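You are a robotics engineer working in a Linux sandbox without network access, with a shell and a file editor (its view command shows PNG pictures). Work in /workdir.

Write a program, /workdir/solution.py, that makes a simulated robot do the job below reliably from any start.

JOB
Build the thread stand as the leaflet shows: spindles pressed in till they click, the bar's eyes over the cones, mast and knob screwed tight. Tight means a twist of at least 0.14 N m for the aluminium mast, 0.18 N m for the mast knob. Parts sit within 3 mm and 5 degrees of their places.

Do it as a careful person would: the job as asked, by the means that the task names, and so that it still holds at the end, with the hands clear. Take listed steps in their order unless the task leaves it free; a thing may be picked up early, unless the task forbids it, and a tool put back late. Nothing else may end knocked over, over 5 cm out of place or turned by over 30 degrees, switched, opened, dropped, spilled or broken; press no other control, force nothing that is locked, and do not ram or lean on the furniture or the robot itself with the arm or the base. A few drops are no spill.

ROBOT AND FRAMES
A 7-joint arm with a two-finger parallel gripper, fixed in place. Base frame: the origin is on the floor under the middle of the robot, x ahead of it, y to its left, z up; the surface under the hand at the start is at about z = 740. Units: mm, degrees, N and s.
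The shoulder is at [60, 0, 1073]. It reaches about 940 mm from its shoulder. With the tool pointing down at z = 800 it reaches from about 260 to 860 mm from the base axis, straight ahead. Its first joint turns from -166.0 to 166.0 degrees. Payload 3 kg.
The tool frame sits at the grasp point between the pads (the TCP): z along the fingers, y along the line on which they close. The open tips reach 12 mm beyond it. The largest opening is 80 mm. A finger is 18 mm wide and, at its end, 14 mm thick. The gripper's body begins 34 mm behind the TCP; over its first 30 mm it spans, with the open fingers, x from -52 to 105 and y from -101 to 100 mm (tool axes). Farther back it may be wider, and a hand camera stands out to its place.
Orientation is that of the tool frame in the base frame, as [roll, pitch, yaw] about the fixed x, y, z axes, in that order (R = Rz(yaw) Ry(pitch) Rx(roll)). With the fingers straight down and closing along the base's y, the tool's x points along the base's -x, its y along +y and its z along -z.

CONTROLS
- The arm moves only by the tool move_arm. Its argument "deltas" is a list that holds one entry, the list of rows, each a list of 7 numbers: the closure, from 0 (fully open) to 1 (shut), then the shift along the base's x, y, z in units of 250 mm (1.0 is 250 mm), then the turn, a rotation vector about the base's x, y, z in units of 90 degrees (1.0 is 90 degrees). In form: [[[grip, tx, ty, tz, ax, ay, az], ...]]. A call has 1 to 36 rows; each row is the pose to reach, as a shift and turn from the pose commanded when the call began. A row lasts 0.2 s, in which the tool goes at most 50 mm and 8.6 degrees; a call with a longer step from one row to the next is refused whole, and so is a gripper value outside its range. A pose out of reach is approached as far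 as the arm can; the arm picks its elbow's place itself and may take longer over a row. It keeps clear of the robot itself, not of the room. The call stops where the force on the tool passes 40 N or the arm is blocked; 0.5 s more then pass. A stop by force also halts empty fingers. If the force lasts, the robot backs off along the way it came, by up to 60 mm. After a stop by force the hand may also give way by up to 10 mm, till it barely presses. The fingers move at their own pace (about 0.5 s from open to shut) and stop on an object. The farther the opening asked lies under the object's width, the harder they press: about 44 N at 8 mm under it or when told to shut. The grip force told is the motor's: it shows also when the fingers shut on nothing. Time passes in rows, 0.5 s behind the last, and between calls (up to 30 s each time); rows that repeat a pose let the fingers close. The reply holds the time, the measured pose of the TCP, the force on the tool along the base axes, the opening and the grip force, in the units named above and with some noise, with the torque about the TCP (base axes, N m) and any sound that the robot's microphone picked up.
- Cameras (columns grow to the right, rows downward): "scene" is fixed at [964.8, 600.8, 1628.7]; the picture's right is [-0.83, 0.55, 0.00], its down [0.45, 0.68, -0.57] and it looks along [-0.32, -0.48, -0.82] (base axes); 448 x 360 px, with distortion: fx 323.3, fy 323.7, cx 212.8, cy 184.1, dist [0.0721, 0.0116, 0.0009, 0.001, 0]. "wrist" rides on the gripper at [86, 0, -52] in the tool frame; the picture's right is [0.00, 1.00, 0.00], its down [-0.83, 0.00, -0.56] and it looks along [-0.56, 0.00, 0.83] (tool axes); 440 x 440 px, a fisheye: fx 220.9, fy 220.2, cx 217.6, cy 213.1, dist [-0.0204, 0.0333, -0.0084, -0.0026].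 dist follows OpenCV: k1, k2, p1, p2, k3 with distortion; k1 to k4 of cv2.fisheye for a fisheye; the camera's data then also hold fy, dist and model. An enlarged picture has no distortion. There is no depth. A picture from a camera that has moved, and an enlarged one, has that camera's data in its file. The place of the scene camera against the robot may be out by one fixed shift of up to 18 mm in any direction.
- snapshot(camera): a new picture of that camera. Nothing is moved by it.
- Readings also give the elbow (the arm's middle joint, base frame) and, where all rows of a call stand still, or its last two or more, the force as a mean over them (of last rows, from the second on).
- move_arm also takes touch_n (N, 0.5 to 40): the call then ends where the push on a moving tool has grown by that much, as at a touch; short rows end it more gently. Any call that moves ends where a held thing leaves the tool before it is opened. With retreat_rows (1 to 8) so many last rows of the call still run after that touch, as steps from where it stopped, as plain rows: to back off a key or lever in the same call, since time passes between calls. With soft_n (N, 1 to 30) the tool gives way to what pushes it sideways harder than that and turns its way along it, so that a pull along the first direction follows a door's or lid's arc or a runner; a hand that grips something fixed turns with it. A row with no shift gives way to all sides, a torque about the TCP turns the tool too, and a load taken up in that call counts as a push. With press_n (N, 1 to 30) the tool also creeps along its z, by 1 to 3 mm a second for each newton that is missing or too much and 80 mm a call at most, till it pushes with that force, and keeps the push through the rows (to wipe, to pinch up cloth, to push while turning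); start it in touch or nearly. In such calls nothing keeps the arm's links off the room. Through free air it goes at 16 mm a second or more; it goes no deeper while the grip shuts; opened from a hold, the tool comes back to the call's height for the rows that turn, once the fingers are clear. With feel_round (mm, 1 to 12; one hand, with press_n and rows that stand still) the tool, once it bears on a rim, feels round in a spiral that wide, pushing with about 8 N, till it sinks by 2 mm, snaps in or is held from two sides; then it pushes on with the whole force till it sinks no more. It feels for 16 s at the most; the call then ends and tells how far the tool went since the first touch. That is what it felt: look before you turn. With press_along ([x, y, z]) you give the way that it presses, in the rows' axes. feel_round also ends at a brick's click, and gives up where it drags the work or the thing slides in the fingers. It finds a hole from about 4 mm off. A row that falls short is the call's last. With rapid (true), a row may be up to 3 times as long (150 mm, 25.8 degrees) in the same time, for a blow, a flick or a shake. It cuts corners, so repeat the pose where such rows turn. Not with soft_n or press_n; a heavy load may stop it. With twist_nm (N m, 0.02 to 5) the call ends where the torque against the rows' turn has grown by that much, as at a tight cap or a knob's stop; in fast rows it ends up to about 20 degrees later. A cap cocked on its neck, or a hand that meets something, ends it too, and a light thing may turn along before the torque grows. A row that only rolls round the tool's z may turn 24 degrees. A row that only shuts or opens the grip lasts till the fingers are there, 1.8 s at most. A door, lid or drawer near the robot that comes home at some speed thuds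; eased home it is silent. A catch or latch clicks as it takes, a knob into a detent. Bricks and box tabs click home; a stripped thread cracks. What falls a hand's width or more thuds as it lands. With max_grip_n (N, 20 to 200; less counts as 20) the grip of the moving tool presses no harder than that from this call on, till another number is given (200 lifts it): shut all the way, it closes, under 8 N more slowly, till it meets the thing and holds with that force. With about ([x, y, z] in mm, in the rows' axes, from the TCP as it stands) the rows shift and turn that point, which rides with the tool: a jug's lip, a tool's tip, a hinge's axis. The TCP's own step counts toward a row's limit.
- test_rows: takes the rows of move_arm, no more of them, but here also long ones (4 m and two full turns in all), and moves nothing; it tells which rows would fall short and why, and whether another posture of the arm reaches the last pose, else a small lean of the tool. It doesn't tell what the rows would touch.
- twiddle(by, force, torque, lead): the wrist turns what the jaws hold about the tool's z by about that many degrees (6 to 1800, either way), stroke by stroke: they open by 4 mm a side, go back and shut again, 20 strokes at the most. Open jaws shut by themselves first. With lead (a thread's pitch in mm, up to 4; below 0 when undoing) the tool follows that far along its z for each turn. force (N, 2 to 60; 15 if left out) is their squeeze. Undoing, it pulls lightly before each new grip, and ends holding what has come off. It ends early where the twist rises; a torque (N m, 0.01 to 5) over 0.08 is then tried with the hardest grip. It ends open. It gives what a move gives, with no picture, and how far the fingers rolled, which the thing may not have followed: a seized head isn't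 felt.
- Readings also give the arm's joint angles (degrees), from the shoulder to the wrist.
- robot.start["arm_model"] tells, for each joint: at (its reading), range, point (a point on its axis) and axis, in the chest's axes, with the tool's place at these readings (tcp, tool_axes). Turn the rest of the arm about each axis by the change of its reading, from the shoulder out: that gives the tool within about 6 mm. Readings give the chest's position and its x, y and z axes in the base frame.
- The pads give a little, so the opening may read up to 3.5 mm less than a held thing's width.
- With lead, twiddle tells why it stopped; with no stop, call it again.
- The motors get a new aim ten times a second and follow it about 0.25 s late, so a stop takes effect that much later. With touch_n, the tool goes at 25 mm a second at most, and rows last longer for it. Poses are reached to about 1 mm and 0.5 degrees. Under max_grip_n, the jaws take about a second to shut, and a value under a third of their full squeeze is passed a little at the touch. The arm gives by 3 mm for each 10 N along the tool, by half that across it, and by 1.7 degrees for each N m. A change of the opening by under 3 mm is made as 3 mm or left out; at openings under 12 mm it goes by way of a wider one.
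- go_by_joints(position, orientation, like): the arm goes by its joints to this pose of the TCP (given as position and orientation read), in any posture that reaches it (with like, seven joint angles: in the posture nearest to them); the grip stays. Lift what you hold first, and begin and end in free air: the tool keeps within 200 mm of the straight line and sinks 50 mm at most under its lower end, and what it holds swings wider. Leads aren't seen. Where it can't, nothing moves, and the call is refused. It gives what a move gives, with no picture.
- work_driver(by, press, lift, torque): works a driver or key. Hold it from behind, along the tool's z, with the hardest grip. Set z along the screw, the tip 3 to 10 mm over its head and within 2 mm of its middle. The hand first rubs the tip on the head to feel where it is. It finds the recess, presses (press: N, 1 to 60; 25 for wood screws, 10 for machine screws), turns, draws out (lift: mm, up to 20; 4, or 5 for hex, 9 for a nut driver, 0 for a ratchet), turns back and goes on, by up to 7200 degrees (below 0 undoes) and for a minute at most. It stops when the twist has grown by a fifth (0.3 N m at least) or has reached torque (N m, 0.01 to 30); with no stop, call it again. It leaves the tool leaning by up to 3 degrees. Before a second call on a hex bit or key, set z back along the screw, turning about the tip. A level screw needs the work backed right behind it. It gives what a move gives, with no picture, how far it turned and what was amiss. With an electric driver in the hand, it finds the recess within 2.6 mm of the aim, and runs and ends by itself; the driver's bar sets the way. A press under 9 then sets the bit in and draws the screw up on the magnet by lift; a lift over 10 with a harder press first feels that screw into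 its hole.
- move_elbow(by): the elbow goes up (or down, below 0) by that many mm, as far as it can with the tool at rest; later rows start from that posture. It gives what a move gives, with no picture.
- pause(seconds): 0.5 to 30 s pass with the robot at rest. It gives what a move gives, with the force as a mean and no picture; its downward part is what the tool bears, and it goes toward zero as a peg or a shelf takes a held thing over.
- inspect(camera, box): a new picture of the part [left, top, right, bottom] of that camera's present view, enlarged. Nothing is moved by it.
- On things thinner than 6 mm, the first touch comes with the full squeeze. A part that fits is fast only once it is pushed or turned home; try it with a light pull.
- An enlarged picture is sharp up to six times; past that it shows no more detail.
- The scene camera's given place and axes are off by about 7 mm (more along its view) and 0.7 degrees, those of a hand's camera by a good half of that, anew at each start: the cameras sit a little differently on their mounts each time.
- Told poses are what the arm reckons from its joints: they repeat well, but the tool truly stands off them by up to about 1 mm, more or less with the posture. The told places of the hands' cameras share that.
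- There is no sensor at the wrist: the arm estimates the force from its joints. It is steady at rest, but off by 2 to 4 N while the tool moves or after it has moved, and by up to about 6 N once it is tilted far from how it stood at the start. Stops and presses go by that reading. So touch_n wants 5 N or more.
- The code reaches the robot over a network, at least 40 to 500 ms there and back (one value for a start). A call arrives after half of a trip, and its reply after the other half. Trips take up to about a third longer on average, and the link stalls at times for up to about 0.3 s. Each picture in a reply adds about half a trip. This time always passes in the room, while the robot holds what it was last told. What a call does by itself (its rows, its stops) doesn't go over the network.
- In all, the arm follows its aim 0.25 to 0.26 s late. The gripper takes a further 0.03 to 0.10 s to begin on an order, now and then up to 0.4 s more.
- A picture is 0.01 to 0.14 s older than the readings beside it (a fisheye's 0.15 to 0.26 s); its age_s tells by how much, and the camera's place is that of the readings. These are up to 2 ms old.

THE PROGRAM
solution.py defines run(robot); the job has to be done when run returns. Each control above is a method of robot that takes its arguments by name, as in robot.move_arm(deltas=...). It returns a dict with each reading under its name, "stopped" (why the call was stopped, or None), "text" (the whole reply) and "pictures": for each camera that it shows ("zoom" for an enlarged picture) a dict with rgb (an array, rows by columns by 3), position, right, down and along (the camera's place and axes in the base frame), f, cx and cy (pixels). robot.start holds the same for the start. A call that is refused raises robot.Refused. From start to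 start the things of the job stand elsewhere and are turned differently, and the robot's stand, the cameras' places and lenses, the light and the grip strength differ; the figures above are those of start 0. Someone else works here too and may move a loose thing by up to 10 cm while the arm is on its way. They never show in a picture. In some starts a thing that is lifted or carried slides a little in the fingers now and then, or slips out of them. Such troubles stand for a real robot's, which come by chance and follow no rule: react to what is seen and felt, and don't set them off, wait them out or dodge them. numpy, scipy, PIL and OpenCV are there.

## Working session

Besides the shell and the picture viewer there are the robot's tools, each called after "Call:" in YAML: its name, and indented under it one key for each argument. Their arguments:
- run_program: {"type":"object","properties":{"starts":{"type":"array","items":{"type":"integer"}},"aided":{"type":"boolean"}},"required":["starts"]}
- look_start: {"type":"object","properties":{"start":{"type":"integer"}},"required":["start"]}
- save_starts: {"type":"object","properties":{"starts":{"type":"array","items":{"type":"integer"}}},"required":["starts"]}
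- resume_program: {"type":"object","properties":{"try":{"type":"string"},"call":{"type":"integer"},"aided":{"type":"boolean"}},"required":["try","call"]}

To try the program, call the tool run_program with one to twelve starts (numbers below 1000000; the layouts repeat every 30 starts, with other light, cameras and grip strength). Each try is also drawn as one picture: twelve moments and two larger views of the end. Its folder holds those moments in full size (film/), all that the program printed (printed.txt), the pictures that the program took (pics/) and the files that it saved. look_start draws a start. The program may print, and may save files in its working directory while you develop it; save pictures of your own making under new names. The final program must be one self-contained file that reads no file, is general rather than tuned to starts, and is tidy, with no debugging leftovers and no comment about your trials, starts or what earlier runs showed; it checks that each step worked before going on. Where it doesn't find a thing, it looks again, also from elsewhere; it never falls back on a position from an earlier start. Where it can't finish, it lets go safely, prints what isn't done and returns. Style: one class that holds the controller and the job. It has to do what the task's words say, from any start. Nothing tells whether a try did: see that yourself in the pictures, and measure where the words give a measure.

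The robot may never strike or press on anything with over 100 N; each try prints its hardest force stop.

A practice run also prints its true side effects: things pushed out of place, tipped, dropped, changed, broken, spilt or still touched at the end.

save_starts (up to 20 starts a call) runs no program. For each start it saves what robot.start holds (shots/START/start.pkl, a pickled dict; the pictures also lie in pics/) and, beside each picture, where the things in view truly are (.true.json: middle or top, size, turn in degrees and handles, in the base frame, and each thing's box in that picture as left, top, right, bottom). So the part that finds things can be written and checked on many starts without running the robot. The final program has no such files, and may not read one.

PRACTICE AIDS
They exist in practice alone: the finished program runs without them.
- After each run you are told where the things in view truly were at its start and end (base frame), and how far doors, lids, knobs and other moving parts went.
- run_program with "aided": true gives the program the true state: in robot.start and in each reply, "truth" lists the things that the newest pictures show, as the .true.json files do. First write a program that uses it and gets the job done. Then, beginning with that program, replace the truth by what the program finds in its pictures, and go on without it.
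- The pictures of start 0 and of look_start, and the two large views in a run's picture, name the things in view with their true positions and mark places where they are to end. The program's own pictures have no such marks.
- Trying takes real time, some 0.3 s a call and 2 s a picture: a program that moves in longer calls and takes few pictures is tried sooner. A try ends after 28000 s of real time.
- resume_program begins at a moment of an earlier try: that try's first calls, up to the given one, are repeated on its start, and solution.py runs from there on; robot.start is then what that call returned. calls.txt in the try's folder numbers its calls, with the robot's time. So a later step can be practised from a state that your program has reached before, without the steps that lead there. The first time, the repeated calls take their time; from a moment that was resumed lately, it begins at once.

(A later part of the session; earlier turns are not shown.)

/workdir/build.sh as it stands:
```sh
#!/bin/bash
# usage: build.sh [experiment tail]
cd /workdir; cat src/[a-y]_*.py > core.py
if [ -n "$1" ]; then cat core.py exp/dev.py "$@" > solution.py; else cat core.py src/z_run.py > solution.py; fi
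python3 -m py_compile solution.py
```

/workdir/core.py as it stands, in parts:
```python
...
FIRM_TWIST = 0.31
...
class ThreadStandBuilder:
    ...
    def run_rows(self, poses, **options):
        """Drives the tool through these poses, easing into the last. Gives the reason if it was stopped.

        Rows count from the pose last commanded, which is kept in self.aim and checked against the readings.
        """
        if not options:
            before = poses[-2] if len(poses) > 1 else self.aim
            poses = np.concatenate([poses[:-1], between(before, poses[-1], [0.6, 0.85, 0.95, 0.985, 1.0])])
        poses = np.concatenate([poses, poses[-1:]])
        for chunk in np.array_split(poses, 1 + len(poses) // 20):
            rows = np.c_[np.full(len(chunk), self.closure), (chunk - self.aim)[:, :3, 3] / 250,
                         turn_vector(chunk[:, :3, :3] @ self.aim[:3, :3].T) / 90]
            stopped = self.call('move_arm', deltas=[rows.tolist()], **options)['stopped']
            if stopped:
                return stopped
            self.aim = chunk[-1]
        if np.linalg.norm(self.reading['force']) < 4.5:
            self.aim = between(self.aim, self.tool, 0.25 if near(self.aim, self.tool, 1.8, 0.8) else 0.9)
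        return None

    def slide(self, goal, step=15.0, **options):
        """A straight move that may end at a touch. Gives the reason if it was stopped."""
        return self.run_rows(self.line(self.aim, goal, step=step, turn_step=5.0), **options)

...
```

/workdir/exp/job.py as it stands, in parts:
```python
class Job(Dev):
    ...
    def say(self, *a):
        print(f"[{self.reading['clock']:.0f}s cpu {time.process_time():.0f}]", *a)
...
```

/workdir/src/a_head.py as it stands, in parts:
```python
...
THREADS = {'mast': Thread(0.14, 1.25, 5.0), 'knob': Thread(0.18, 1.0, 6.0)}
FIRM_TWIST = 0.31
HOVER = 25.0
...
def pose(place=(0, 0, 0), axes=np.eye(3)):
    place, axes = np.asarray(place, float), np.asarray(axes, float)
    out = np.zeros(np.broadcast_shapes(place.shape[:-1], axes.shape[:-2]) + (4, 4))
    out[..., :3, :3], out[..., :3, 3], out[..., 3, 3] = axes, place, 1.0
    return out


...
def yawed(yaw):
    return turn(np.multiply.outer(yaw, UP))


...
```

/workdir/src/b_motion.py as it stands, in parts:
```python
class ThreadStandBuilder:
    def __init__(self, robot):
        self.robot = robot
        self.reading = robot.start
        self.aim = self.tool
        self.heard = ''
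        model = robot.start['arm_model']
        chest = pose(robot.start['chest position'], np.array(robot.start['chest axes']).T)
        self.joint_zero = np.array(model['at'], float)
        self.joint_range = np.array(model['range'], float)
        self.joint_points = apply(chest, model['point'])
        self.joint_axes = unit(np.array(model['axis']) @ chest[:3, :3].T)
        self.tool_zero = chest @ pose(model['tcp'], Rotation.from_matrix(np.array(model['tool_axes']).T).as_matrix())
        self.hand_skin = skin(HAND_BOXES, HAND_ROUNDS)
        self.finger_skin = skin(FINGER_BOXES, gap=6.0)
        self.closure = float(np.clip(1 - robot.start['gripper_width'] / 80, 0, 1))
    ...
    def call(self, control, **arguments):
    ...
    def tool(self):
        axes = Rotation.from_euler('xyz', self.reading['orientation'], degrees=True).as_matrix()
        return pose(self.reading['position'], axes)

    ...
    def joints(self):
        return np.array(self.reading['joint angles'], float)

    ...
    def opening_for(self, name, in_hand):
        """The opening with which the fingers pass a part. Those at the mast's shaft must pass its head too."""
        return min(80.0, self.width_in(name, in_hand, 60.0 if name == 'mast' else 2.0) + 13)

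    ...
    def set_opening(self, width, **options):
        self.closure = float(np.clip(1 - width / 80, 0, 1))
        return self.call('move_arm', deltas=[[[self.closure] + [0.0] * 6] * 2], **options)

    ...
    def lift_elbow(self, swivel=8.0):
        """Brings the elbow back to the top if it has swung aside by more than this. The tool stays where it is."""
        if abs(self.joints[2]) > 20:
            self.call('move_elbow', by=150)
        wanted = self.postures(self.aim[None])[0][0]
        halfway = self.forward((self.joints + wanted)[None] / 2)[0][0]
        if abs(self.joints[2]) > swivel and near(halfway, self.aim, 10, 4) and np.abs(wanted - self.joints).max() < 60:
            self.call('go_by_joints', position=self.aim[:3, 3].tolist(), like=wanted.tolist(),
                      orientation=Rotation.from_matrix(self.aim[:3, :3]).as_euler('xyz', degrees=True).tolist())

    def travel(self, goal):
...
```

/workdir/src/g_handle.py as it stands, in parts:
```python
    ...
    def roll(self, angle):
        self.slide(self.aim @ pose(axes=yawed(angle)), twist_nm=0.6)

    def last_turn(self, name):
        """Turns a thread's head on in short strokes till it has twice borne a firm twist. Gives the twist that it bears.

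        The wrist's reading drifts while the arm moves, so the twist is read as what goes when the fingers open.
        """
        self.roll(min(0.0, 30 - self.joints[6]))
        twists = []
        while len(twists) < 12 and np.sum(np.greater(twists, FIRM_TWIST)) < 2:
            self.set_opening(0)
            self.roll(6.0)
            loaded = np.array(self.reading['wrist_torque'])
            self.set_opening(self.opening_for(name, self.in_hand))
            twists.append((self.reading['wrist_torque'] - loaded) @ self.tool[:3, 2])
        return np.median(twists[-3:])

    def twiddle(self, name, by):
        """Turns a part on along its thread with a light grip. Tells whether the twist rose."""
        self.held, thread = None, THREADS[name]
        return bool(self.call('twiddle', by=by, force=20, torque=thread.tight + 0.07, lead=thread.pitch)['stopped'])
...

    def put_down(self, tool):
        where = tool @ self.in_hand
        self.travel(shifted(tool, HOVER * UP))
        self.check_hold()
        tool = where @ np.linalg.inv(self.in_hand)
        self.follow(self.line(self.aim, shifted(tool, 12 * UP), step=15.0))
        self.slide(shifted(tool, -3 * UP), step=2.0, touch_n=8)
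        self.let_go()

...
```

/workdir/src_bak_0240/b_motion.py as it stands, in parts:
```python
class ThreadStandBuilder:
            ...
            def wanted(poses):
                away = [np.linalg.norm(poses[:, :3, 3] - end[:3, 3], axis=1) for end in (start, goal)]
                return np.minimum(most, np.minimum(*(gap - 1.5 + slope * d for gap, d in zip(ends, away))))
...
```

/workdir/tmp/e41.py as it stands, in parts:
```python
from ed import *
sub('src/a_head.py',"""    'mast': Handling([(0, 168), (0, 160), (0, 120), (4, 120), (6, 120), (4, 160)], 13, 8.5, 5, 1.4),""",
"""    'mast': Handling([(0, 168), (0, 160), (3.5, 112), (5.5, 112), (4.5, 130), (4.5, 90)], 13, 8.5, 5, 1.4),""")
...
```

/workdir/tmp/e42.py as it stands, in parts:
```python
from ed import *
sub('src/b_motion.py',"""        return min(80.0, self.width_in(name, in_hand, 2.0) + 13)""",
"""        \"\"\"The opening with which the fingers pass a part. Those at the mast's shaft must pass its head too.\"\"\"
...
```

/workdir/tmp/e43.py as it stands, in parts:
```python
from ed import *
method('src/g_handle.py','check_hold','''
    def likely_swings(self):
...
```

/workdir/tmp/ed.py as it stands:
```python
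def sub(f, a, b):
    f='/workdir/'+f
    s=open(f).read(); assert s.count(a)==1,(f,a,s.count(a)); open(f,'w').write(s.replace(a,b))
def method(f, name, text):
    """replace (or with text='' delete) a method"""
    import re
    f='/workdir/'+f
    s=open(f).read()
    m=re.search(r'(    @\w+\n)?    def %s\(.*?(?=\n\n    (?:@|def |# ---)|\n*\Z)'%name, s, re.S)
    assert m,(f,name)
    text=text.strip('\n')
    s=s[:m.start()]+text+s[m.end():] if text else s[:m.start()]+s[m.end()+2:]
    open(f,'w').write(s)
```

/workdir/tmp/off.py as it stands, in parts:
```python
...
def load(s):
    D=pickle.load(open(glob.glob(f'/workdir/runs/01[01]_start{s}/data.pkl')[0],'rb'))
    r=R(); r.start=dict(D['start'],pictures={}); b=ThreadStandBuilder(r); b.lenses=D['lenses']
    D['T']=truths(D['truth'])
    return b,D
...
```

```bash
cd /workdir; for s in 35 40 45 49; do echo == $s; sed -n '/DROPPED/,$p' runs/032_start$s/full.txt | grep -v "^  #\|survey" | cut -c1-260; done
```

```text
== 35
[166s cpu 24] DROPPED mast from [384.4 560.7 996.8] [([432.0, 552.0, 761.0], 79.0)]
Setback: injected.
[168s cpu 24] MOUNT mast
[181s cpu 30] search mast 0.42 (array([431.64, 550.77, 764.51]), array([ 0.88, -0.47,  0.09]))
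[192s cpu 31] refine mast True [0.68] at [432.18 552.02 762.03] tilt 82.2 yaw 62.0 err [0.18 0.02 1.03] true yaw 79.0
[196s cpu 31] refine mast True [0.65, 0.54] at [431.89 551.27 760.84] tilt 82.5 yaw 61.9 err [-0.11 -0.73 -0.16] true yaw 79.0
[196s cpu 32] take mast point [  4.5  -0.  130. ] tilt 90.0 tool [460.74 534.96 769.68] lean (array([  5.26, -11.24,   0.  ]), np.float64(152.51502345614898))
[210s cpu 32] refine mast True [0.64, 0.53, 0.63] at [431.64 551.19 760.7 ] tilt 82.5 yaw 61.9 err [-0.36 -0.81 -0.3 ] true yaw 79.0
       seen 0.19 1 1 [-1.46  0.12  0.46] [ 0.   -0.38  0.03]
       seen 0.09 2 1 [ 2.26  0.01 -0.45] [-0.    0.41  0.06]
[236s cpu 34] check_hold mast shift [0. 0. 0.] turn [0. 0. 0.] score 0.43 at [567.25 484.08 920.6 ] tilt 0.0 yaw -47.8 err [0.25 0.08 0.6 ] true yaw -83.0
[236s cpu 34] yaws {'foot': 167.0, 'bar': 135.0, 'mast': -83.0, 'knob': -66.0} in_hand [130.2    0.     4.69] [-1. -0. -0.]
[236s cpu 34] lower mast [570.08 480.51 897.2 ] (array([66.49, 60.65, -0.  ]), np.float64(-47.63183153311809)) foot at [566.91 483.97 757.5 ] tilt 0.0 yaw 167.4 err [-0.09 -0.03  0.5 ] true yaw 167.0
[246s cpu 34] take mast point [  0.  -0. 168.] tilt 0.0 tool [566.91 483.97 936.  ] lean (array([ 0., -0.,  0.]), np.float64(-7.631831533118108))
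[381s cpu 34] RESULT last_turn mast 0.16062200573363267 {'foot': 167.0, 'bar': 135.0, 'mast': -83.0, 'knob': -66.0}
[413s cpu 35] RESULT last_turn mast 0.20003404935510977 {'foot': 167.0, 'bar': 135.0, 'mast': -83.0, 'knob': -66.0}
[418s cpu 35] refine mast True [0.44] at [565.15 484.6  860.1 ] tilt 0.0 yaw 167.4 err [-1.85  0.6   2.1 ] true yaw -83.0
[422s cpu 36] refine mast True [0.43, 0.41] at [566.38 484.16 858.69] tilt 0.0 yaw 167.4 err [-0.62  0.16  0.69] true yaw -83.0
[422s cpu 36] off_seat mast (np.float64(0.8995087881152126), np.float64(0.00011459665254114654), np.float64(0.0))
RESULT built ['first spindle', 'second spindle', 'mast']
[422s cpu 36] END 474 MB
== 40
[164s cpu 23] DROPPED mast from [693.5  39.8 967.6] [([680.0, 85.0, 836.0], 79.0)]
Setback: injected.
[165s cpu 23] MOUNT mast
[179s cpu 24] search leaflet 0.0 None
[179s cpu 29] search mast 0.33 (array([680.13,  85.03, 835.79]), array([-0., -0.,  1.]))
[210s cpu 32] refine mast True [0.44] at [682.12  85.81 838.11] tilt 0.0 yaw -0.0 err [2.12 0.81 2.11] true yaw 79.0
[214s cpu 33] refine mast True [0.41, 0.42] at [680.33  85.36 836.41] tilt 0.0 yaw -0.0 err [0.33 0.36 0.41] true yaw 79.0
[214s cpu 33] take mast point [  0.  -0. 168.] tilt 0.0 tool [680.33  85.36 908.41] lean (array([-0., -0.,  0.]), np.float64(-70.00230957057266))
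[219s cpu 34] refine mast True [0.41, 0.42, 0.38] at [680.28  85.34 836.39] tilt 0.0 yaw -0.0 err [0.28 0.34 0.39] true yaw 79.0
[230s cpu 34] refine foot True [0.71] at [708.51 -12.92 757.5 ] tilt 0.0 yaw 15.2 err [-0.49  0.08  0.5 ] true yaw 15.0
       seen 0.28 1 1 [-0.02  0.59 -0.38] [ 0.14 -0.24 -0.  ]
[230s cpu 35] check_hold mast shift [0. 0. 0.] turn [0. 0. 0.] score 0.4 at [709.1  -13.13 895.99] tilt 0.3 yaw -79.8 err [ 0.1  -0.13  0.99] true yaw 69.0
[230s cpu 35] yaws {'foot': 15.0, 'bar': 96.0, 'mast': 69.0, 'knob': -145.0} in_hand [  0.53  -0.   167.81] [ 0. -0. -1.]
[230s cpu 35] lower mast [708.42 -12.39 934.81] (array([ 0., -0.,  0.]), np.float64(-79.77516321648831)) foot at [708.51 -12.92 757.5 ] tilt 0.0 yaw 15.2 err [-0.49  0.08  0.5 ] true yaw 15.0
[376s cpu 35] RESULT last_turn mast 0.12009777939157185 {'foot': 15.0, 'bar': 96.0, 'mast': 68.0, 'knob': -145.0}
[410s cpu 35] RESULT last_turn mast 0.12005303663774546 {'foot': 15.0, 'bar': 96.0, 'mast': 68.0, 'knob': -145.0}
[447s cpu 35] RESULT last_turn mast 0.1200247645589874 {'foot': 15.0, 'bar': 96.0, 'mast': 68.0, 'knob': -145.0}
[484s cpu 35] RESULT last_turn mast 0.2199968789371009 {'foot': 15.0, 'bar': 96.0, 'mast': 68.0, 'knob': -145.0}
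[489s cpu 36] refine mast True [0.43] at [708.84 -12.85 858.73] tilt 0.0 yaw 15.2 err [-0.16  0.15  0.73] true yaw 68.0
[494s cpu 36] refine mast True [0.43, 0.41] at [708.76 -12.75 858.82] tilt 0.0 yaw 15.2 err [-0.24  0.25  0.82] true yaw 68.0
[494s cpu 36] off_seat mast (np.float64(0.8682860708193465), np.float64(0.00011459665254114654), np.float64(-0.0))
RESULT built ['first spindle', 'second spindle', 'mast']
[494s cpu 36] END 539 MB
== 45
[186s cpu 22] DROPPED mast from [273.2 643.8 996.3] [([234.0, 674.0, 836.0], 117.0)]
Setback: injected.
[187s cpu 22] MOUNT mast
[200s cpu 28] search mast 0.32 (array([235.09, 675.46, 834.05]), array([-0.01,  0.01,  1.  ]))
[210s cpu 29] refine mast True [0.42] at [236.64 674.24 838.16] tilt 0.0 yaw 0.0 err [2.64 0.24 2.16] true yaw 117.0
[215s cpu 29] refine mast True [0.41, 0.44] at [234.5  674.27 836.13] tilt 0.0 yaw 0.0 err [0.5  0.27 0.13] true yaw 117.0
[215s cpu 29] take mast point [  0.  -0. 168.] tilt 0.0 tool [234.5  674.27 908.13] lean (array([ 0.,  0., -0.]), np.float64(80.00620534466248))
[220s cpu 30] refine mast True [0.4, 0.44, 0.39] at [234.4  674.24 836.26] tilt 0.0 yaw 0.0 err [0.4  0.24 0.26] true yaw 117.0
[236s cpu 31] refine foot True [0.67] at [490.95 533.38 757.5 ] tilt 0.0 yaw 133.9 err [-0.05  0.38  0.5 ] true yaw 134.0
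       seen 0.36 1 1 [ 0.05 -0.04 -0.59] [-0.    0.24 -0.  ]
[236s cpu 31] check_hold mast shift [0. 0. 0.] turn [0. 0. 0.] score 0.56 at [490.58 533.8  896.16] tilt 0.2 yaw 53.9 err [-0.42 -0.2   0.16] true yaw 91.0
[236s cpu 31] yaws {'foot': 134.0, 'bar': 118.0, 'mast': 91.0, 'knob': -173.0} in_hand [  0.4   -0.   168.24] [ 0. -0. -1.]
[236s cpu 31] lower mast [490.71 533.06 935.24] (array([ 0., -0.,  0.]), np.float64(53.904509422271076)) foot at [490.95 533.38 757.5 ] tilt 0.0 yaw 133.9 err [-0.05  0.38  0.5 ] true yaw 134.0
[363s cpu 31] RESULT last_turn mast 0.12179007521234439 {'foot': 134.0, 'bar': 118.0, 'mast': 91.0, 'knob': -173.0}
[415s cpu 31] RESULT last_turn mast 0.051527726083203954 {'foot': 134.0, 'bar': 118.0, 'mast': 91.0, 'knob': -173.0}
[472s cpu 31] RESULT last_turn mast 0.15011919118612307 {'foot': 134.0, 'bar': 118.0, 'mast': 91.0, 'knob': -173.0}
[531s cpu 32] RESULT last_turn mast 0.07005224927934446 {'foot': 134.0, 'bar': 118.0, 'mast': 91.0, 'knob': -173.0}
[567s cpu 32] RESULT last_turn mast 0.05829973024419998 {'foot': 134.0, 'bar': 118.0, 'mast': 91.0, 'knob': -173.0}
Setback: the mast has not come tight.
[571s cpu 32] MOUNT mast
[573s cpu 32] refine mast True [0.42] at [492.85 533.49 859.96] tilt 2.4 yaw 53.9 err [2.85 0.49 1.96] true yaw 91.0
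[578s cpu 33] refine mast True [0.43, 0.38] at [490.54 532.95 858.53] tilt 0.0 yaw 53.9 err [ 0.54 -0.05  0.53] true yaw 91.0
[578s cpu 33] take mast point [  0.  -0. 168.] tilt 0.0 tool [490.95 533.38 930.53] lean (array([ 0., -0.,  0.]), np.float64(-71.0954905777289))
[620s cpu 33] RESULT last_turn mast 0.400075263198845 {'foot': 134.0, 'bar': 118.0, 'mast': 91.0, 'knob': -173.0}
[625s cpu 33] refine mast True [0.34] at [489.92 531.43 860.44] tilt 0.0 yaw 133.9 err [-0.08 -1.57  2.44] true yaw 91.0
[630s cpu 34] refine mast True [0.32, 0.4] at [490.37 533.06 858.83] tilt 0.0 yaw 133.9 err [0.37 0.06 0.83] true yaw 91.0
[630s cpu 34] off_seat mast (np.float64(1.0593019201003844), np.float64(0.00011459665254114654), np.float64(-0.0))
RESULT built ['first spindle', 'second spindle', 'mast']
[630s cpu 34] END 456 MB
== 49
[198s cpu 23] DROPPED mast from [408.7 622.1 997.4] [([483.0, 688.0, 754.0], 104.0)]
Setback: injected.
[200s cpu 23] MOUNT mast
[216s cpu 29] search mast 0.36 (array([460.91, 673.64, 755.51]), array([-0.97, -0.21, -0.1 ]))
[227s cpu 30] refine mast True [0.48] at [483.93 692.86 746.65] tilt 82.7 yaw 104.6 err [ 0.93  4.86 -7.35] true yaw 104.0
[235s cpu 30] refine mast True [0.48, 0.55] at [482.59 689.64 754.6 ] tilt 91.5 yaw 103.6 err [-0.41  1.64  0.6 ] true yaw 104.0
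[263s cpu 32] refine mast True [0.49] at [489.26 645.88 750.52] tilt 94.0 yaw 93.2 err [-1.74  2.88 -3.48] true yaw -88.0
[268s cpu 33] refine mast True [0.48, 0.45] at [489.27 645.93 750.33] tilt 94.2 yaw 93.4 err [-1.73  2.93 -3.67] true yaw -88.0
[268s cpu 33] take mast point [-4.5 -0.  90. ] tilt 90.0 tool [483.62 645.64 755.25] lean (array([-0.86,  4.12,  0.  ]), np.float64(3.3787283280339393))
[279s cpu 33] refine mast True [0.49, 0.43, 0.51] at [491.24 644.11 754.36] tilt 92.4 yaw 92.5 err [0.24 1.11 0.36] true yaw -88.0
Setback: the mast has been moved.
[282s cpu 33] MOUNT mast
[285s cpu 34] refine mast True [0.48] at [490.65 643.87 754.56] tilt 92.5 yaw 92.6 err [-0.35  0.87  0.56] true yaw -88.0
[290s cpu 34] refine mast True [0.49, 0.49] at [490.6  643.81 754.81] tilt 92.1 yaw 92.4 err [-0.4   0.81  0.81] true yaw -88.0
[290s cpu 35] take mast point [ -5.5  -0.  112. ] tilt 90.0 tool [506.79 644.08 759.7 ] lean (array([ 4.15,  2.27, -0.  ]), np.float64(2.3141850886817883))
[300s cpu 35] refine mast True [0.46, 0.48, 0.46] at [491.26 643.93 754.49] tilt 92.4 yaw 92.5 err [0.26 0.93 0.49] true yaw -88.0
       seen 0.29 1 1 [-0.73 -0.54 -0.02] [-0.    0.17 -0.05]
[328s cpu 36] check_hold mast shift [0. 0. 0.] turn [0. 0. 0.] score 0.34 at [519.66 454.34 895.88] tilt 0.1 yaw 91.6 err [-0.34  1.34  1.88] true yaw 12.0
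[328s cpu 36] yaws {'foot': 176.0, 'bar': 129.0, 'mast': 12.0, 'knob': -89.0} in_hand [-112.23    0.      5.32] [ 1. -0. -0.]
[328s cpu 36] lower mast [519.8  448.78 879.23] (array([89.97,  2.44, -0.  ]), np.float64(91.55607559707573)) foot at [519.65 454.1  757.5 ] tilt 0.0 yaw 176.6 err [-0.35  0.1   0.5 ] true yaw 176.0
[340s cpu 36] take mast point [  0.  -0. 168.] tilt 0.0 tool [519.65 454.1  936.49] lean (array([ 0., -0.,  0.]), np.float64(-163.44392440292427))
[505s cpu 37] RESULT last_turn mast 0.37 {'foot': 176.0, 'bar': 129.0, 'mast': 11.0, 'knob': -89.0}
[511s cpu 37] refine mast True [0.44] at [519.49 454.63 858.11] tilt 0.0 yaw 176.6 err [-0.51  1.63  0.11] true yaw 11.0
[517s cpu 38] refine mast True [0.44, 0.35] at [518.94 454.26 858.67] tilt 0.0 yaw 176.6 err [-1.06  1.26  0.67] true yaw 11.0
[517s cpu 38] off_seat mast (np.float64(0.9873941212011427), np.float64(0.00011459665254114654), np.float64(0.0))
RESULT built ['first spindle', 'second spindle', 'mast']
[517s cpu 38] END 493 MB
```

```bash
cd /workdir && grep -A48 -m1 "twiddle" runs/032_start45/full.txt | cut -c1-200 | sed 's/move_arm//; s/d\[[^]]*\]//'; echo; grep -A20 -m1 "twiddle" runs/032_start40/full.txt | cut -c1-230| sed 's/move_arm//; s/d\[[^]]*\]//'; grep -B22 "RESULT last_turn mast 0.4" runs/032_start45/full.txt | cut -c1-230| sed 's/move_arm//; s/d\[[^]]*\]//'
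```

```text
  #112 twiddle {'by': 1800, 'force': 20, 'torque': 0.21000000000000002, 'lead': 1.25} p[490.1, 533.1, 932.1]  F[0.18, 1.6, -1.08] T[-0.19, 0.01, 0.08] w37.6 g0.1 q[ 69  34 -22  94  15  54 1
  #113 twiddle {'by': 1800, 'force': 20, 'torque': 0.21000000000000002, 'lead': 1.25} p[489.9, 533.7, 931.5]  F[-0.24, 1.78, -0.67] T[-0.23, 0.07, 0.03] w37.3 g0.1 q[ 36  33  18  94 -11  54
  #114  {'twist_nm': 0.6} p[489.9, 533.8, 931.5]  F[-0.2, 1.76, -0.62] T[-0.23, 0.09, 0.04] w37.3 g0.1 q[ 36  33  18  94 -11  54 -52]
  #115   p[489.9, 533.7, 931.7]  F[-0.86, 1.27, -0.68] T[-0.2, 0.0, -0.05] w23.1 g36.3 q[ 36  33  18  94 -11  54 -52]
  #116  {'twist_nm': 0.6} p[490.1, 533.4, 931.7]  F[-0.2, 1.0, -2.1] T[-0.4, -0.04, 0.41] w22.8 g36.0 q[ 37  33  17  94 -11  54 -47]
  #117   p[490.1, 533.4, 931.7]  F[-0.35, 2.03, -1.15] T[-0.21, -0.09, 0.02] w37.0 g0.0 q[ 37  33  17  94 -10  54 -46]
  #118   p[490.2, 533.4, 931.8]  F[-0.37, 2.19, -0.58] T[-0.15, -0.11, 0.07] w23.1 g36.1 q[ 37  33  17  94 -10  54 -46]
  #119  {'twist_nm': 0.6} p[490.1, 533.8, 931.8]  F[-0.9, 3.2, -0.9] T[-0.31, -0.01, 0.3] w23.4 g36.4 q[ 38  33  16  94 -10  54 -41]
  #120   p[490.0, 533.8, 931.8]  F[0.09, 2.65, -1.1] T[-0.32, 0.16, 0.02] w37.3 g0.2 q[ 38  33  16  94 -10  54 -41]
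  #121   p[490.1, 533.9, 931.9]  F[0.67, 2.58, -1.09] T[-0.33, 0.15, 0.03] w23.4 g36.3 q[ 38  33  16  94 -10  54 -41]
  #122  {'twist_nm': 0.6} p[490.3, 533.7, 931.8]  F[-0.5, 2.4, -1.4] T[-0.42, 0.02, 0.17] w23.8 g35.9 q[ 39  33  15  94  -9  54 -35]
  #123   p[490.3, 533.7, 931.8]  F[-0.6, 1.74, -0.7] T[-0.28, 0.03, -0.02] w36.6 g0.0 q[ 39  33  15  94  -9  54 -35]
  #124   p[490.3, 533.7, 931.8]  F[-0.64, 1.58, -0.54] T[-0.29, 0.03, -0.02] w23.8 g36.0 q[ 39  33  15  94  -9  54 -35]
  #125  {'twist_nm': 0.6} p[490.3, 533.9, 931.8]  F[-0.4, 2.5, -0.1] T[-0.31, -0.19, 0.14] w23.4 g36.1 q[ 40  33  14  94  -9  54 -30]
  #126   p[490.4, 533.8, 931.8]  F[-0.42, 2.8, -1.41] T[-0.34, -0.04, 0.02] w37.3 g0.1 q[ 40  33  14  94  -9  54 -30]
  #127   p[490.4, 533.8, 931.8]  F[-0.1, 3.01, -2.07] T[-0.34, -0.03, 0.01] w23.4 g35.4 q[ 40  33  14  94  -9  54 -30]
  #128  {'twist_nm': 0.6} p[490.4, 533.8, 931.8]  F[0.0, 1.8, 0.0] T[-0.27, -0.02, 0.1] w23.1 g36.0 q[ 40  32  13  94  -8  54 -24]
  #129   p[490.4, 533.8, 931.8]  F[-0.27, 1.86, -0.01] T[-0.26, -0.03, 0.08] w37.0 g0.0 q[ 40  32  13  94  -8  54 -24]
  #130   p[490.7, 534.0, 931.8]  F[-0.22, 1.88, 0.08] T[-0.27, -0.03, 0.03] w23.1 g35.6 q[ 40  32  13  94  -8  54 -24]
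  #131  {'twist_nm': 0.6} p[490.7, 533.9, 931.8]  F[0.2, 1.2, 0.1] T[-0.21, 0.05, 0.46] w22.8 g36.1 q[ 41  32  12  94  -8  53 -19]
  #132   p[490.7, 533.9, 931.8]  F[0.75, 1.51, 0.01] T[-0.15, 0.19, 0.12] w37.0 g0.0 q[ 41  32  12  94  -7  53 -18]
[363s cpu 31] RESULT last_turn mast 0.12179007521234439 {'foot': 134.0, 'bar': 118.0, 'mast': 91.0, 'knob': -173.0}
  #133 twiddle {'by': 1800, 'force': 20, 'torque': 0.21000000000000002, 'lead': 1.25} p[490.8, 533.7, 931.7]  F[-0.66, 3.01, -1.17] T[-0.37, 0.0, 0.02] w36.3 g0.0 q[ 41  32  12  94  -7  53 
  #134  {'twist_nm': 0.6} p[490.8, 533.7, 931.7]  F[-0.6, 3.02, -1.18] T[-0.37, -0.01, 0.02] w36.3 g0.0 q[ 41  32  12  94  -7  53 -16]
  #135   p[490.8, 533.8, 931.7]  F[-0.67, 2.97, -1.04] T[-0.37, 0.0, 0.05] w23.1 g36.0 q[ 41  32  12  94  -7  53 -17]
  #136  {'twist_nm': 0.6} p[490.8, 533.8, 931.7]  F[0.2, 2.0, 0.2] T[-0.22, -0.02, 0.27] w23.4 g36.0 q[ 42  32  11  94  -7  53 -11]
  #137   p[490.8, 533.9, 931.7]  F[-0.45, 1.9, 0.62] T[-0.21, 0.01, -0.01] w36.6 g0.0 q[ 42  32  11  94  -7  53 -11]
  #138   p[490.8, 533.9, 931.8]  F[-0.53, 1.75, 0.99] T[-0.2, 0.02, -0.03] w23.4 g35.9 q[ 42  32  11  94  -7  53 -11]
  #139  {'twist_nm': 0.6} p[490.9, 533.7, 931.8]  F[0.0, 2.1, -0.5] T[-0.17, 0.08, 0.22] w23.8 g35.9 q[43 32 10 94 -6 53 -6]
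  #140   p[490.9, 533.7, 931.8]  F[0.09, 1.56, -0.26] T[-0.18, 0.01, 0.08] w36.6 g0.0 q[43 32 10 94 -6 53 -5]
  #141   p[490.9, 533.7, 931.8]  F[0.1, 1.4, -0.24] T[-0.17, 0.01, 0.08] w23.4 g36.3 q[43 32 10 94 -6 53 -5]
  #142  {'twist_nm': 0.6} p[490.9, 533.8, 931.8]  F[0.0, 1.5, -1.0] T[-0.22, 0.03, 0.03] w23.4 g36.2 q[44 32  9 94 -6 53  0]
  #143   p[490.9, 533.8, 931.8]  F[-0.57, 2.41, -0.08] T[-0.35, 0.04, -0.06] w37.3 g0.0 q[44 32  8 94 -6 53  1]
  #144   p[490.9, 533.7, 931.8]  F[-0.56, 2.53, 0.17] T[-0.34, 0.05, -0.06] w23.4 g35.8 q[44 32  8 94 -6 53  1]
  #145  {'twist_nm': 0.6} p[491.1, 533.6, 931.8]  F[-2.0, 2.8, -2.2] T[-0.34, -0.14, 0.06] w23.1 g35.9 q[44 32  8 94 -5 53  6]
  #146   p[491.1, 533.6, 931.8]  F[-1.7, 2.79, -2.24] T[-0.33, -0.12, 0.03] w37.0 g0.1 q[44 32  8 94 -5 53  6]
  #147   p[491.1, 533.6, 931.8]  F[-1.69, 2.84, -2.24] T[-0.34, -0.15, 0.01] w22.8 g36.1 q[44 32  8 94 -5 53  6]
  #148  {'twist_nm': 0.6} p[491.2, 533.8, 931.8]  F[-0.2, -0.3, -0.6] T[-0.1, -0.06, 0.38] w23.1 g35.6 q[45 32  7 94 -4 53 11]
  #149   p[491.2, 533.8, 931.8]  F[-0.72, 0.01, -0.62] T[-0.09, -0.02, -0.02] w37.0 g0.0 q[45 32  7 94 -4 53 12]
  #150   p[491.2, 533.8, 931.8]  F[-0.73, -0.07, -0.6] T[-0.08, -0.02, 0.03] w23.1 g36.0 q[45 32  7 94 -4 53 12]
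  #151  {'twist_nm': 0.6} p[490.7, 533.4, 932.1]  F[-1.8, 1.5, -0.9] T[-0.23, -0.16, 0.14] w23.4 g35.3 q[46 32  6 94 -4 53 17]
  #152   p[490.1, 533.8, 931.9]  F[-0.81, 1.21, 0.13] T[-0.18, 0.07, 0.05] w36.6 g0.1 q[46 32  6 94 -4 53 17]
  #153   p[490.4, 533.4, 931.9]  F[-0.6, 0.23, -0.62] T[-0.22, -0.1, 0.02] w23.4 g36.2 q[46 32  6 94 -4 53 17]
  #154  {'twist_nm': 0.6} p[490.7, 533.1, 932.0]  F[2.1, 2.3, 0.5] T[-0.44, 0.13, 0.25] w23.8 g36.0 q[47 32  5 95 -3 53 23]
  #155   p[490.2, 533.4, 932.0]  F[0.8, 3.06, -0.16] T[-0.37, 0.18, 0.07] w36.6 g0.0 q[47 32  5 95 -3 53 23]
  #156   p[490.5, 533.1, 932.0]  F[0.7, 2.06, -0.3] T[-0.3, 0.13, -0.03] w23.8 g36.0 q[47 32  5 95 -3 53 23]
  #157  {'twist_nm': 0.6} p[490.8, 532.9, 932.0]  F[0.2, 0.8, -0.6] T[-0.36, -0.09, 0.04] w23.4 g35.6 q[48 32  4 94 -2 53 28]
  #158   p[490.6, 533.1, 932.0]  F[-0.66, 1.54, 0.0] T[-0.17, -0.03, -0.01] w37.3 g0.0 q[48 32  4 94 -2 53 28]
  #159   p[490.6, 533.0, 932.0]  F[-1.61, 1.13, -0.06] T[-0.17, -0.05, -0.02] w23.4 g36.0 q[48 32  4 94 -2 53 28]

  #122 twiddle {'by': 1800, 'force': 20, 'torque': 0.21000000000000002, 'lead': 1.25} p[708.2, -13.7, 932.3]  F[1.32, -0.09, -2.24] T[-0.07, 0.12, -0.17] w38.0 g0.0 q[ 23  29 -27 103  17  52 119] fingers rolled: 1130.0 
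  #123 twiddle {'by': 1800, 'force': 20, 'torque': 0.21000000000000002, 'lead': 1.25} p[708.8, -13.4, 931.8]  F[0.64, -1.96, -2.01] T[0.12, 0.03, -0.02] w37.0 g0.1 q[  6  26  -8 103   5  51  27] fingers rolled: 287.0 st
  #124  {'twist_nm': 0.6} p[708.8, -13.4, 931.8]  F[0.55, -1.95, -1.97] T[0.14, 0.02, -0.02] w37.0 g0.0 q[  6  26  -8 103   5  51  27]
  #125   p[708.8, -13.4, 931.8]  F[0.64, -1.89, -1.89] T[0.12, 0.02, -0.03] w23.0 g30.8 q[  6  26  -8 103   5  51  27]
  #126  {'twist_nm': 0.6} p[708.8, -13.3, 931.8]  F[0.3, -1.9, -0.8] T[0.11, 0.04, 0.25] w23.0 g31.2 q[  7  26  -9 103   5  51  32]
  #127   p[708.8, -13.3, 931.8]  F[0.44, -1.6, -0.61] T[0.11, 0.06, -0.1] w37.0 g0.0 q[  7  26  -9 103   6  51  32]
  #128   p[708.8, -13.3, 931.8]  F[0.54, -1.6, -0.53] T[0.11, 0.05, -0.11] w23.0 g31.0 q[  7  26  -9 103   6  51  32]
  #129  {'twist_nm': 0.6} p[708.8, -13.3, 931.8]  F[-0.7, -1.3, -1.1] T[0.04, -0.15, 0.25] w23.2 g30.7 q[  8  26 -10 103   6  51  37]
  #130   p[708.7, -13.6, 931.8]  F[-1.13, -0.45, -0.78] T[-0.02, -0.24, -0.04] w37.2 g0.1 q[  8  26 -10 104   6  51  38]
  #131   p[708.8, -13.5, 931.9]  F[-1.08, -0.14, -0.68] T[-0.04, -0.23, -0.05] w23.5 g31.3 q[  8  26 -10 103   6  51  38]
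  #132  {'twist_nm': 0.6} p[708.8, -13.3, 931.9]  F[-1.0, -1.7, -2.2] T[0.05, -0.13, 0.11] w23.5 g30.8 q[  9  27 -11 103   7  51  43]
  #133   p[708.7, -13.3, 931.8]  F[-0.9, -1.38, -2.33] T[0.03, -0.11, -0.15] w36.5 g0.2 q[  9  27 -11 103   7  51  44]
  #134   p[708.7, -13.3, 931.8]  F[-0.87, -1.33, -2.4] T[0.04, -0.1, -0.15] w23.5 g30.8 q[  9  27 -11 104   7  51  44]
  #135  {'twist_nm': 0.6} p[708.8, -13.5, 931.9]  F[0.1, -0.4, -2.3] T[0.08, -0.01, 0.11] w23.5 g31.3 q[ 10  27 -12 104   7  51  49]
  #136   p[708.8, -13.5, 931.8]  F[0.17, -0.33, -2.28] T[0.08, 0.06, -0.06] w36.5 g0.1 q[ 10  27 -12 104   7  51  50]
  #137   p[708.8, -13.5, 931.8]  F[0.24, -0.34, -2.31] T[0.08, 0.06, -0.05] w23.5 g31.8 q[ 10  27 -12 104   7  51  50]
  #138  {'twist_nm': 0.6} p[708.8, -13.5, 931.9]  F[0.1, -0.3, -0.9] T[0.06, 0.02, -0.01] w23.2 g30.8 q[ 10  27 -13 104   8  51  55]
  #139   p[708.8, -13.5, 931.8]  F[0.16, -0.13, -1.03] T[0.08, 0.02, -0.12] w37.2 g0.1 q[ 10  27 -13 104   8  51  55]
  #140   p[708.8, -13.5, 931.9]  F[0.17, -0.15, -1.02] T[0.07, -0.01, -0.13] w23.2 g31.3 q[ 10  27 -13 104   8  51  55]
  #141  {'twist_nm': 0.6} p[708.7, -13.4, 931.9]  F[1.2, -0.3, -2.4] T[0.04, 0.1, 0.15] w23.0 g30.8 q[ 11  27 -14 104   8  51  60]
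  #142   p[708.7, -13.4, 931.8]  F[1.1, -0.02, -2.13] T[0.04, 0.1, -0.13] w37.0 g0.0 q[ 11  27 -14 104   8  51  61]
  #229   p[491.5, 533.4, 980.3]  F[0.1, 2.3, -1.3] T[-0.32, 0.03, -0.01] w37.0 g0.0 q[ 36  30  18  91 -10  61 -52]
  #230 go_by_joints {'position': [491.08773266694675, 533.3876197240978, 980.470750071717], 'like': [51.01659251907479, 28.853687069033263, 5.282354517441637e-15, 91.44124710907347, 0.04721163147181948, 59.76730455284719, -57.8387
  #231   p[490.8, 533.9, 971.1]  F[-1.2, 0.3, 0.3] T[-0.09, -0.14, 0.02] w37.0 g0.0 q[ 50  30   2  92  -1  59 -57]
  #232  {'touch_n': 10} p[490.7, 533.6, 930.2]  F[-1.2, 2.1, 0.3] T[-0.19, -0.06, 0.01] w37.0 g0.0 q[ 49  32   2  93  -1  54 -57]
  #233   p[490.2, 533.5, 930.2]  F[-2.0, -0.07, -0.04] T[0.02, 0.06, 0.03] w23.4 g36.1 q[ 50  32   2  94  -2  54 -57]
  #234 twiddle {'by': 1800, 'force': 20, 'torque': 0.21000000000000002, 'lead': 1.25} p[490.2, 533.8, 930.5]  F[0.46, 2.53, -1.33] T[-0.34, 0.07, 0.03] w37.3 g0.1 q[ 50  32   2  94  -1  54 -53] fingers rolled: 1.0 strok
  #235  {'twist_nm': 0.6} p[490.2, 533.8, 930.5]  F[0.44, 2.58, -1.38] T[-0.35, 0.07, 0.03] w37.3 g0.1 q[ 50  32   2  94  -1  54 -53]
  #236   p[490.2, 533.8, 930.5]  F[0.42, 2.57, -1.35] T[-0.36, 0.07, 0.03] w23.4 g36.0 q[ 50  32   2  94  -1  54 -53]
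  #237  {'twist_nm': 0.6} p[490.1, 534.0, 930.5]  F[0.2, 2.5, -0.9] T[-0.11, 0.05, -0.16] w23.4 g36.1 q[ 50  32   2  94  -1  54 -52] stopped in row 2: the torque grew by the amount asked; the commanded pose is n
  #238   p[490.1, 534.0, 930.5]  F[0.59, 1.88, -0.17] T[-0.26, 0.18, 0.02] w36.6 g0.2 q[ 50  32   2  94  -1  54 -52]
  #239   p[490.1, 534.0, 930.5]  F[0.77, 1.87, 0.26] T[-0.25, 0.18, 0.05] w23.4 g36.1 q[ 50  32   2  94  -1  54 -52]
  #240  {'twist_nm': 0.6} p[490.2, 533.6, 930.5]  F[-0.4, 0.8, 0.0] T[-0.11, -0.07, 0.0] w23.8 g36.0 q[ 50  32   1  94  -1  54 -48] stopped in row 3: the torque grew by the amount asked; the commanded pose is no
  #241   p[490.2, 533.6, 930.5]  F[-0.46, -0.06, 0.59] T[0.04, -0.04, -0.01] w37.0 g0.0 q[ 50  32   1  94  -1  54 -48]
  #242   p[490.3, 533.6, 930.4]  F[-0.5, -0.44, 0.93] T[0.05, -0.02, 0.02] w23.8 g36.2 q[ 50  32   1  94  -1  54 -48]
  #243  {'twist_nm': 0.6} p[490.0, 534.2, 930.3]  F[-1.1, 2.1, -0.5] T[-0.16, -0.13, 0.08] w24.1 g36.0 q[ 51  32   0  94   0  54 -43] stopped in row 3: the torque grew by the amount asked; the commanded pose is 
  #244   p[490.0, 534.2, 930.3]  F[-0.88, 2.14, -0.77] T[-0.24, -0.02, 0.11] w37.0 g0.1 q[ 51  32   1  94   0  54 -44]
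  #245   p[490.0, 534.2, 930.4]  F[-0.77, 2.15, -0.74] T[-0.23, 0.0, 0.14] w23.8 g36.2 q[ 51  32   1  94   0  54 -44]
  #246  {'twist_nm': 0.6} p[490.1, 534.7, 930.4]  F[1.8, 5.6, -0.5] T[-0.24, 0.0, 0.47] w24.1 g36.5 q[ 51  32   0  93   0  54 -39]
  #247   p[489.7, 533.8, 930.4]  F[-0.07, 2.62, -1.45] T[-0.16, -0.01, -0.09] w37.0 g0.0 q[ 52  32   0  94   0  54 -38]
  #248   p[490.0, 533.7, 930.4]  F[0.33, 2.29, -2.63] T[-0.26, -0.08, -0.03] w24.1 g36.1 q[ 52  32   0  94   0  54 -38]
  #249  {'twist_nm': 0.6} p[490.3, 534.6, 930.4]  F[1.1, 3.4, -0.8] T[-0.28, 0.03, 0.45] w23.8 g36.0 q[ 52  32  -1  93   1  54 -33]
  #250   p[489.9, 533.7, 930.4]  F[-0.43, 1.92, 0.06] T[-0.15, -0.03, 0.05] w37.0 g0.0 q[ 52  32  -1  94   1  54 -32]
[620s cpu 33] RESULT last_turn mast 0.400075263198845 {'foot': 134.0, 'bar': 118.0, 'mast': 91.0, 'knob': -173.0}
```

```bash
cd /workdir/tmp && cat > e44.py <<'E'
from ed import *
method('src/g_handle.py','last_turn','''
    def last_turn(self, name):
        """Turns a thread's head on in short strokes till it has twice borne a firm twist. Gives the lesser of the two.

        The wrist's reading drifts while the arm moves, so the twist is read as what goes when the fingers open.
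        """
        self.roll(min(0.0, 30 - self.joints[6]))
        twists = [0.0, 0.0]
        for _ in range(12):
            if sorted(twists)[-2] > FIRM_TWIST:
                break
            self.set_opening(0)
            self.roll(6.0)
            loaded = np.array(self.reading['wrist_torque'])
            self.set_opening(self.opening_for(name, self.in_hand))
            twists.append((self.reading['wrist_torque'] - loaded) @ self.tool[:3, 2])
        return sorted(twists)[-2]
''')
sub('src/b_motion.py','''            self.call('go_by_joints', position=self.aim[:3, 3].tolist(), like=wanted.tolist(),
                      orientation=Rotation.from_matrix(self.aim[:3, :3]).as_euler('xyz', degrees=True).tolist())
''','''            self.aim = self.tool
            self.call('go_by_joints', position=self.reading['position'], orientation=self.reading['orientation'],
                      like=wanted.tolist())
''')
E
python3 e44.py; cd ..; ./build.sh exp/job.py; grep -n "def roll" -A4 src/g_handle.py; python3 -c "
import pickle; d=pickle.load(open('shots/0/start.pkl','rb')); print(type(d['position']), type(d['orientation']))"
```

```text
198:    def roll(self, angle):
199-        self.slide(self.aim @ pose(axes=yawed(angle)), twist_nm=0.6)
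200-
201-    def last_turn(self, name):
202-        """Turns a thread's head on in short strokes till it has twice borne a firm twist. Gives the lesser of the two.
<class 'list'> <class 'list'>
```

```bash
cd /workdir/tmp && cat > e45.py <<'E'
from ed import *
method('src/g_handle.py','roll','''
    def roll(self, angle):
        """Turns the tool about its z. Tells whether a high twist has stopped it."""
        return 'torque' in (self.slide(self.aim @ pose(axes=yawed(angle)), twist_nm=MOST_TWIST) or '')
''')
sub('src/g_handle.py','''            self.roll(6.0)
            loaded = np.array(self.reading['wrist_torque'])
''','''            stopped, loaded = self.roll(6.0), np.array(self.reading['wrist_torque'])
''')
sub('src/g_handle.py','''            twists.append((self.reading['wrist_torque'] - loaded) @ self.tool[:3, 2])
''','''            twists.append(MOST_TWIST if stopped else (self.reading['wrist_torque'] - loaded) @ self.tool[:3, 2])
''')
sub('src/a_head.py','FIRM_TWIST = 0.31','FIRM_TWIST, MOST_TWIST = 0.31, 0.6')
sub('exp/job.py','''    def put_down(self, tool):''','''    def last_turn(self, name):
        r = super().last_turn(name)
        self.say('last_turn', name, r)
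        return r
    def put_down(self, tool):''')
E
python3 e45.py; cd ..; ./build.sh exp/job.py; grep -n "stopped in row 2: the torque" runs/032_start45/full.txt | head -2 | cut -c150-; cat tmp/sum.sh
```

```text
4 -52] stopped in row 2: the torque grew by the amount asked; the commanded pose is now the measured one
#!/bin/bash
# summary of a run's log
for d in "$@"; do echo "== $d"; grep -E "DROPPED|RESULT|search|Setback|MOUNT|check_hold|take |put_down|off_seat|False|Not done|is built|END|calibrated|Error" $(ls $d/full.txt 2>/dev/null || echo $d/printed.txt) | sed -e 's/np.float64//g; s/array//g; s/  */ /g; s/ cpu / c/' | cut -c1-${W:-170}; done
```

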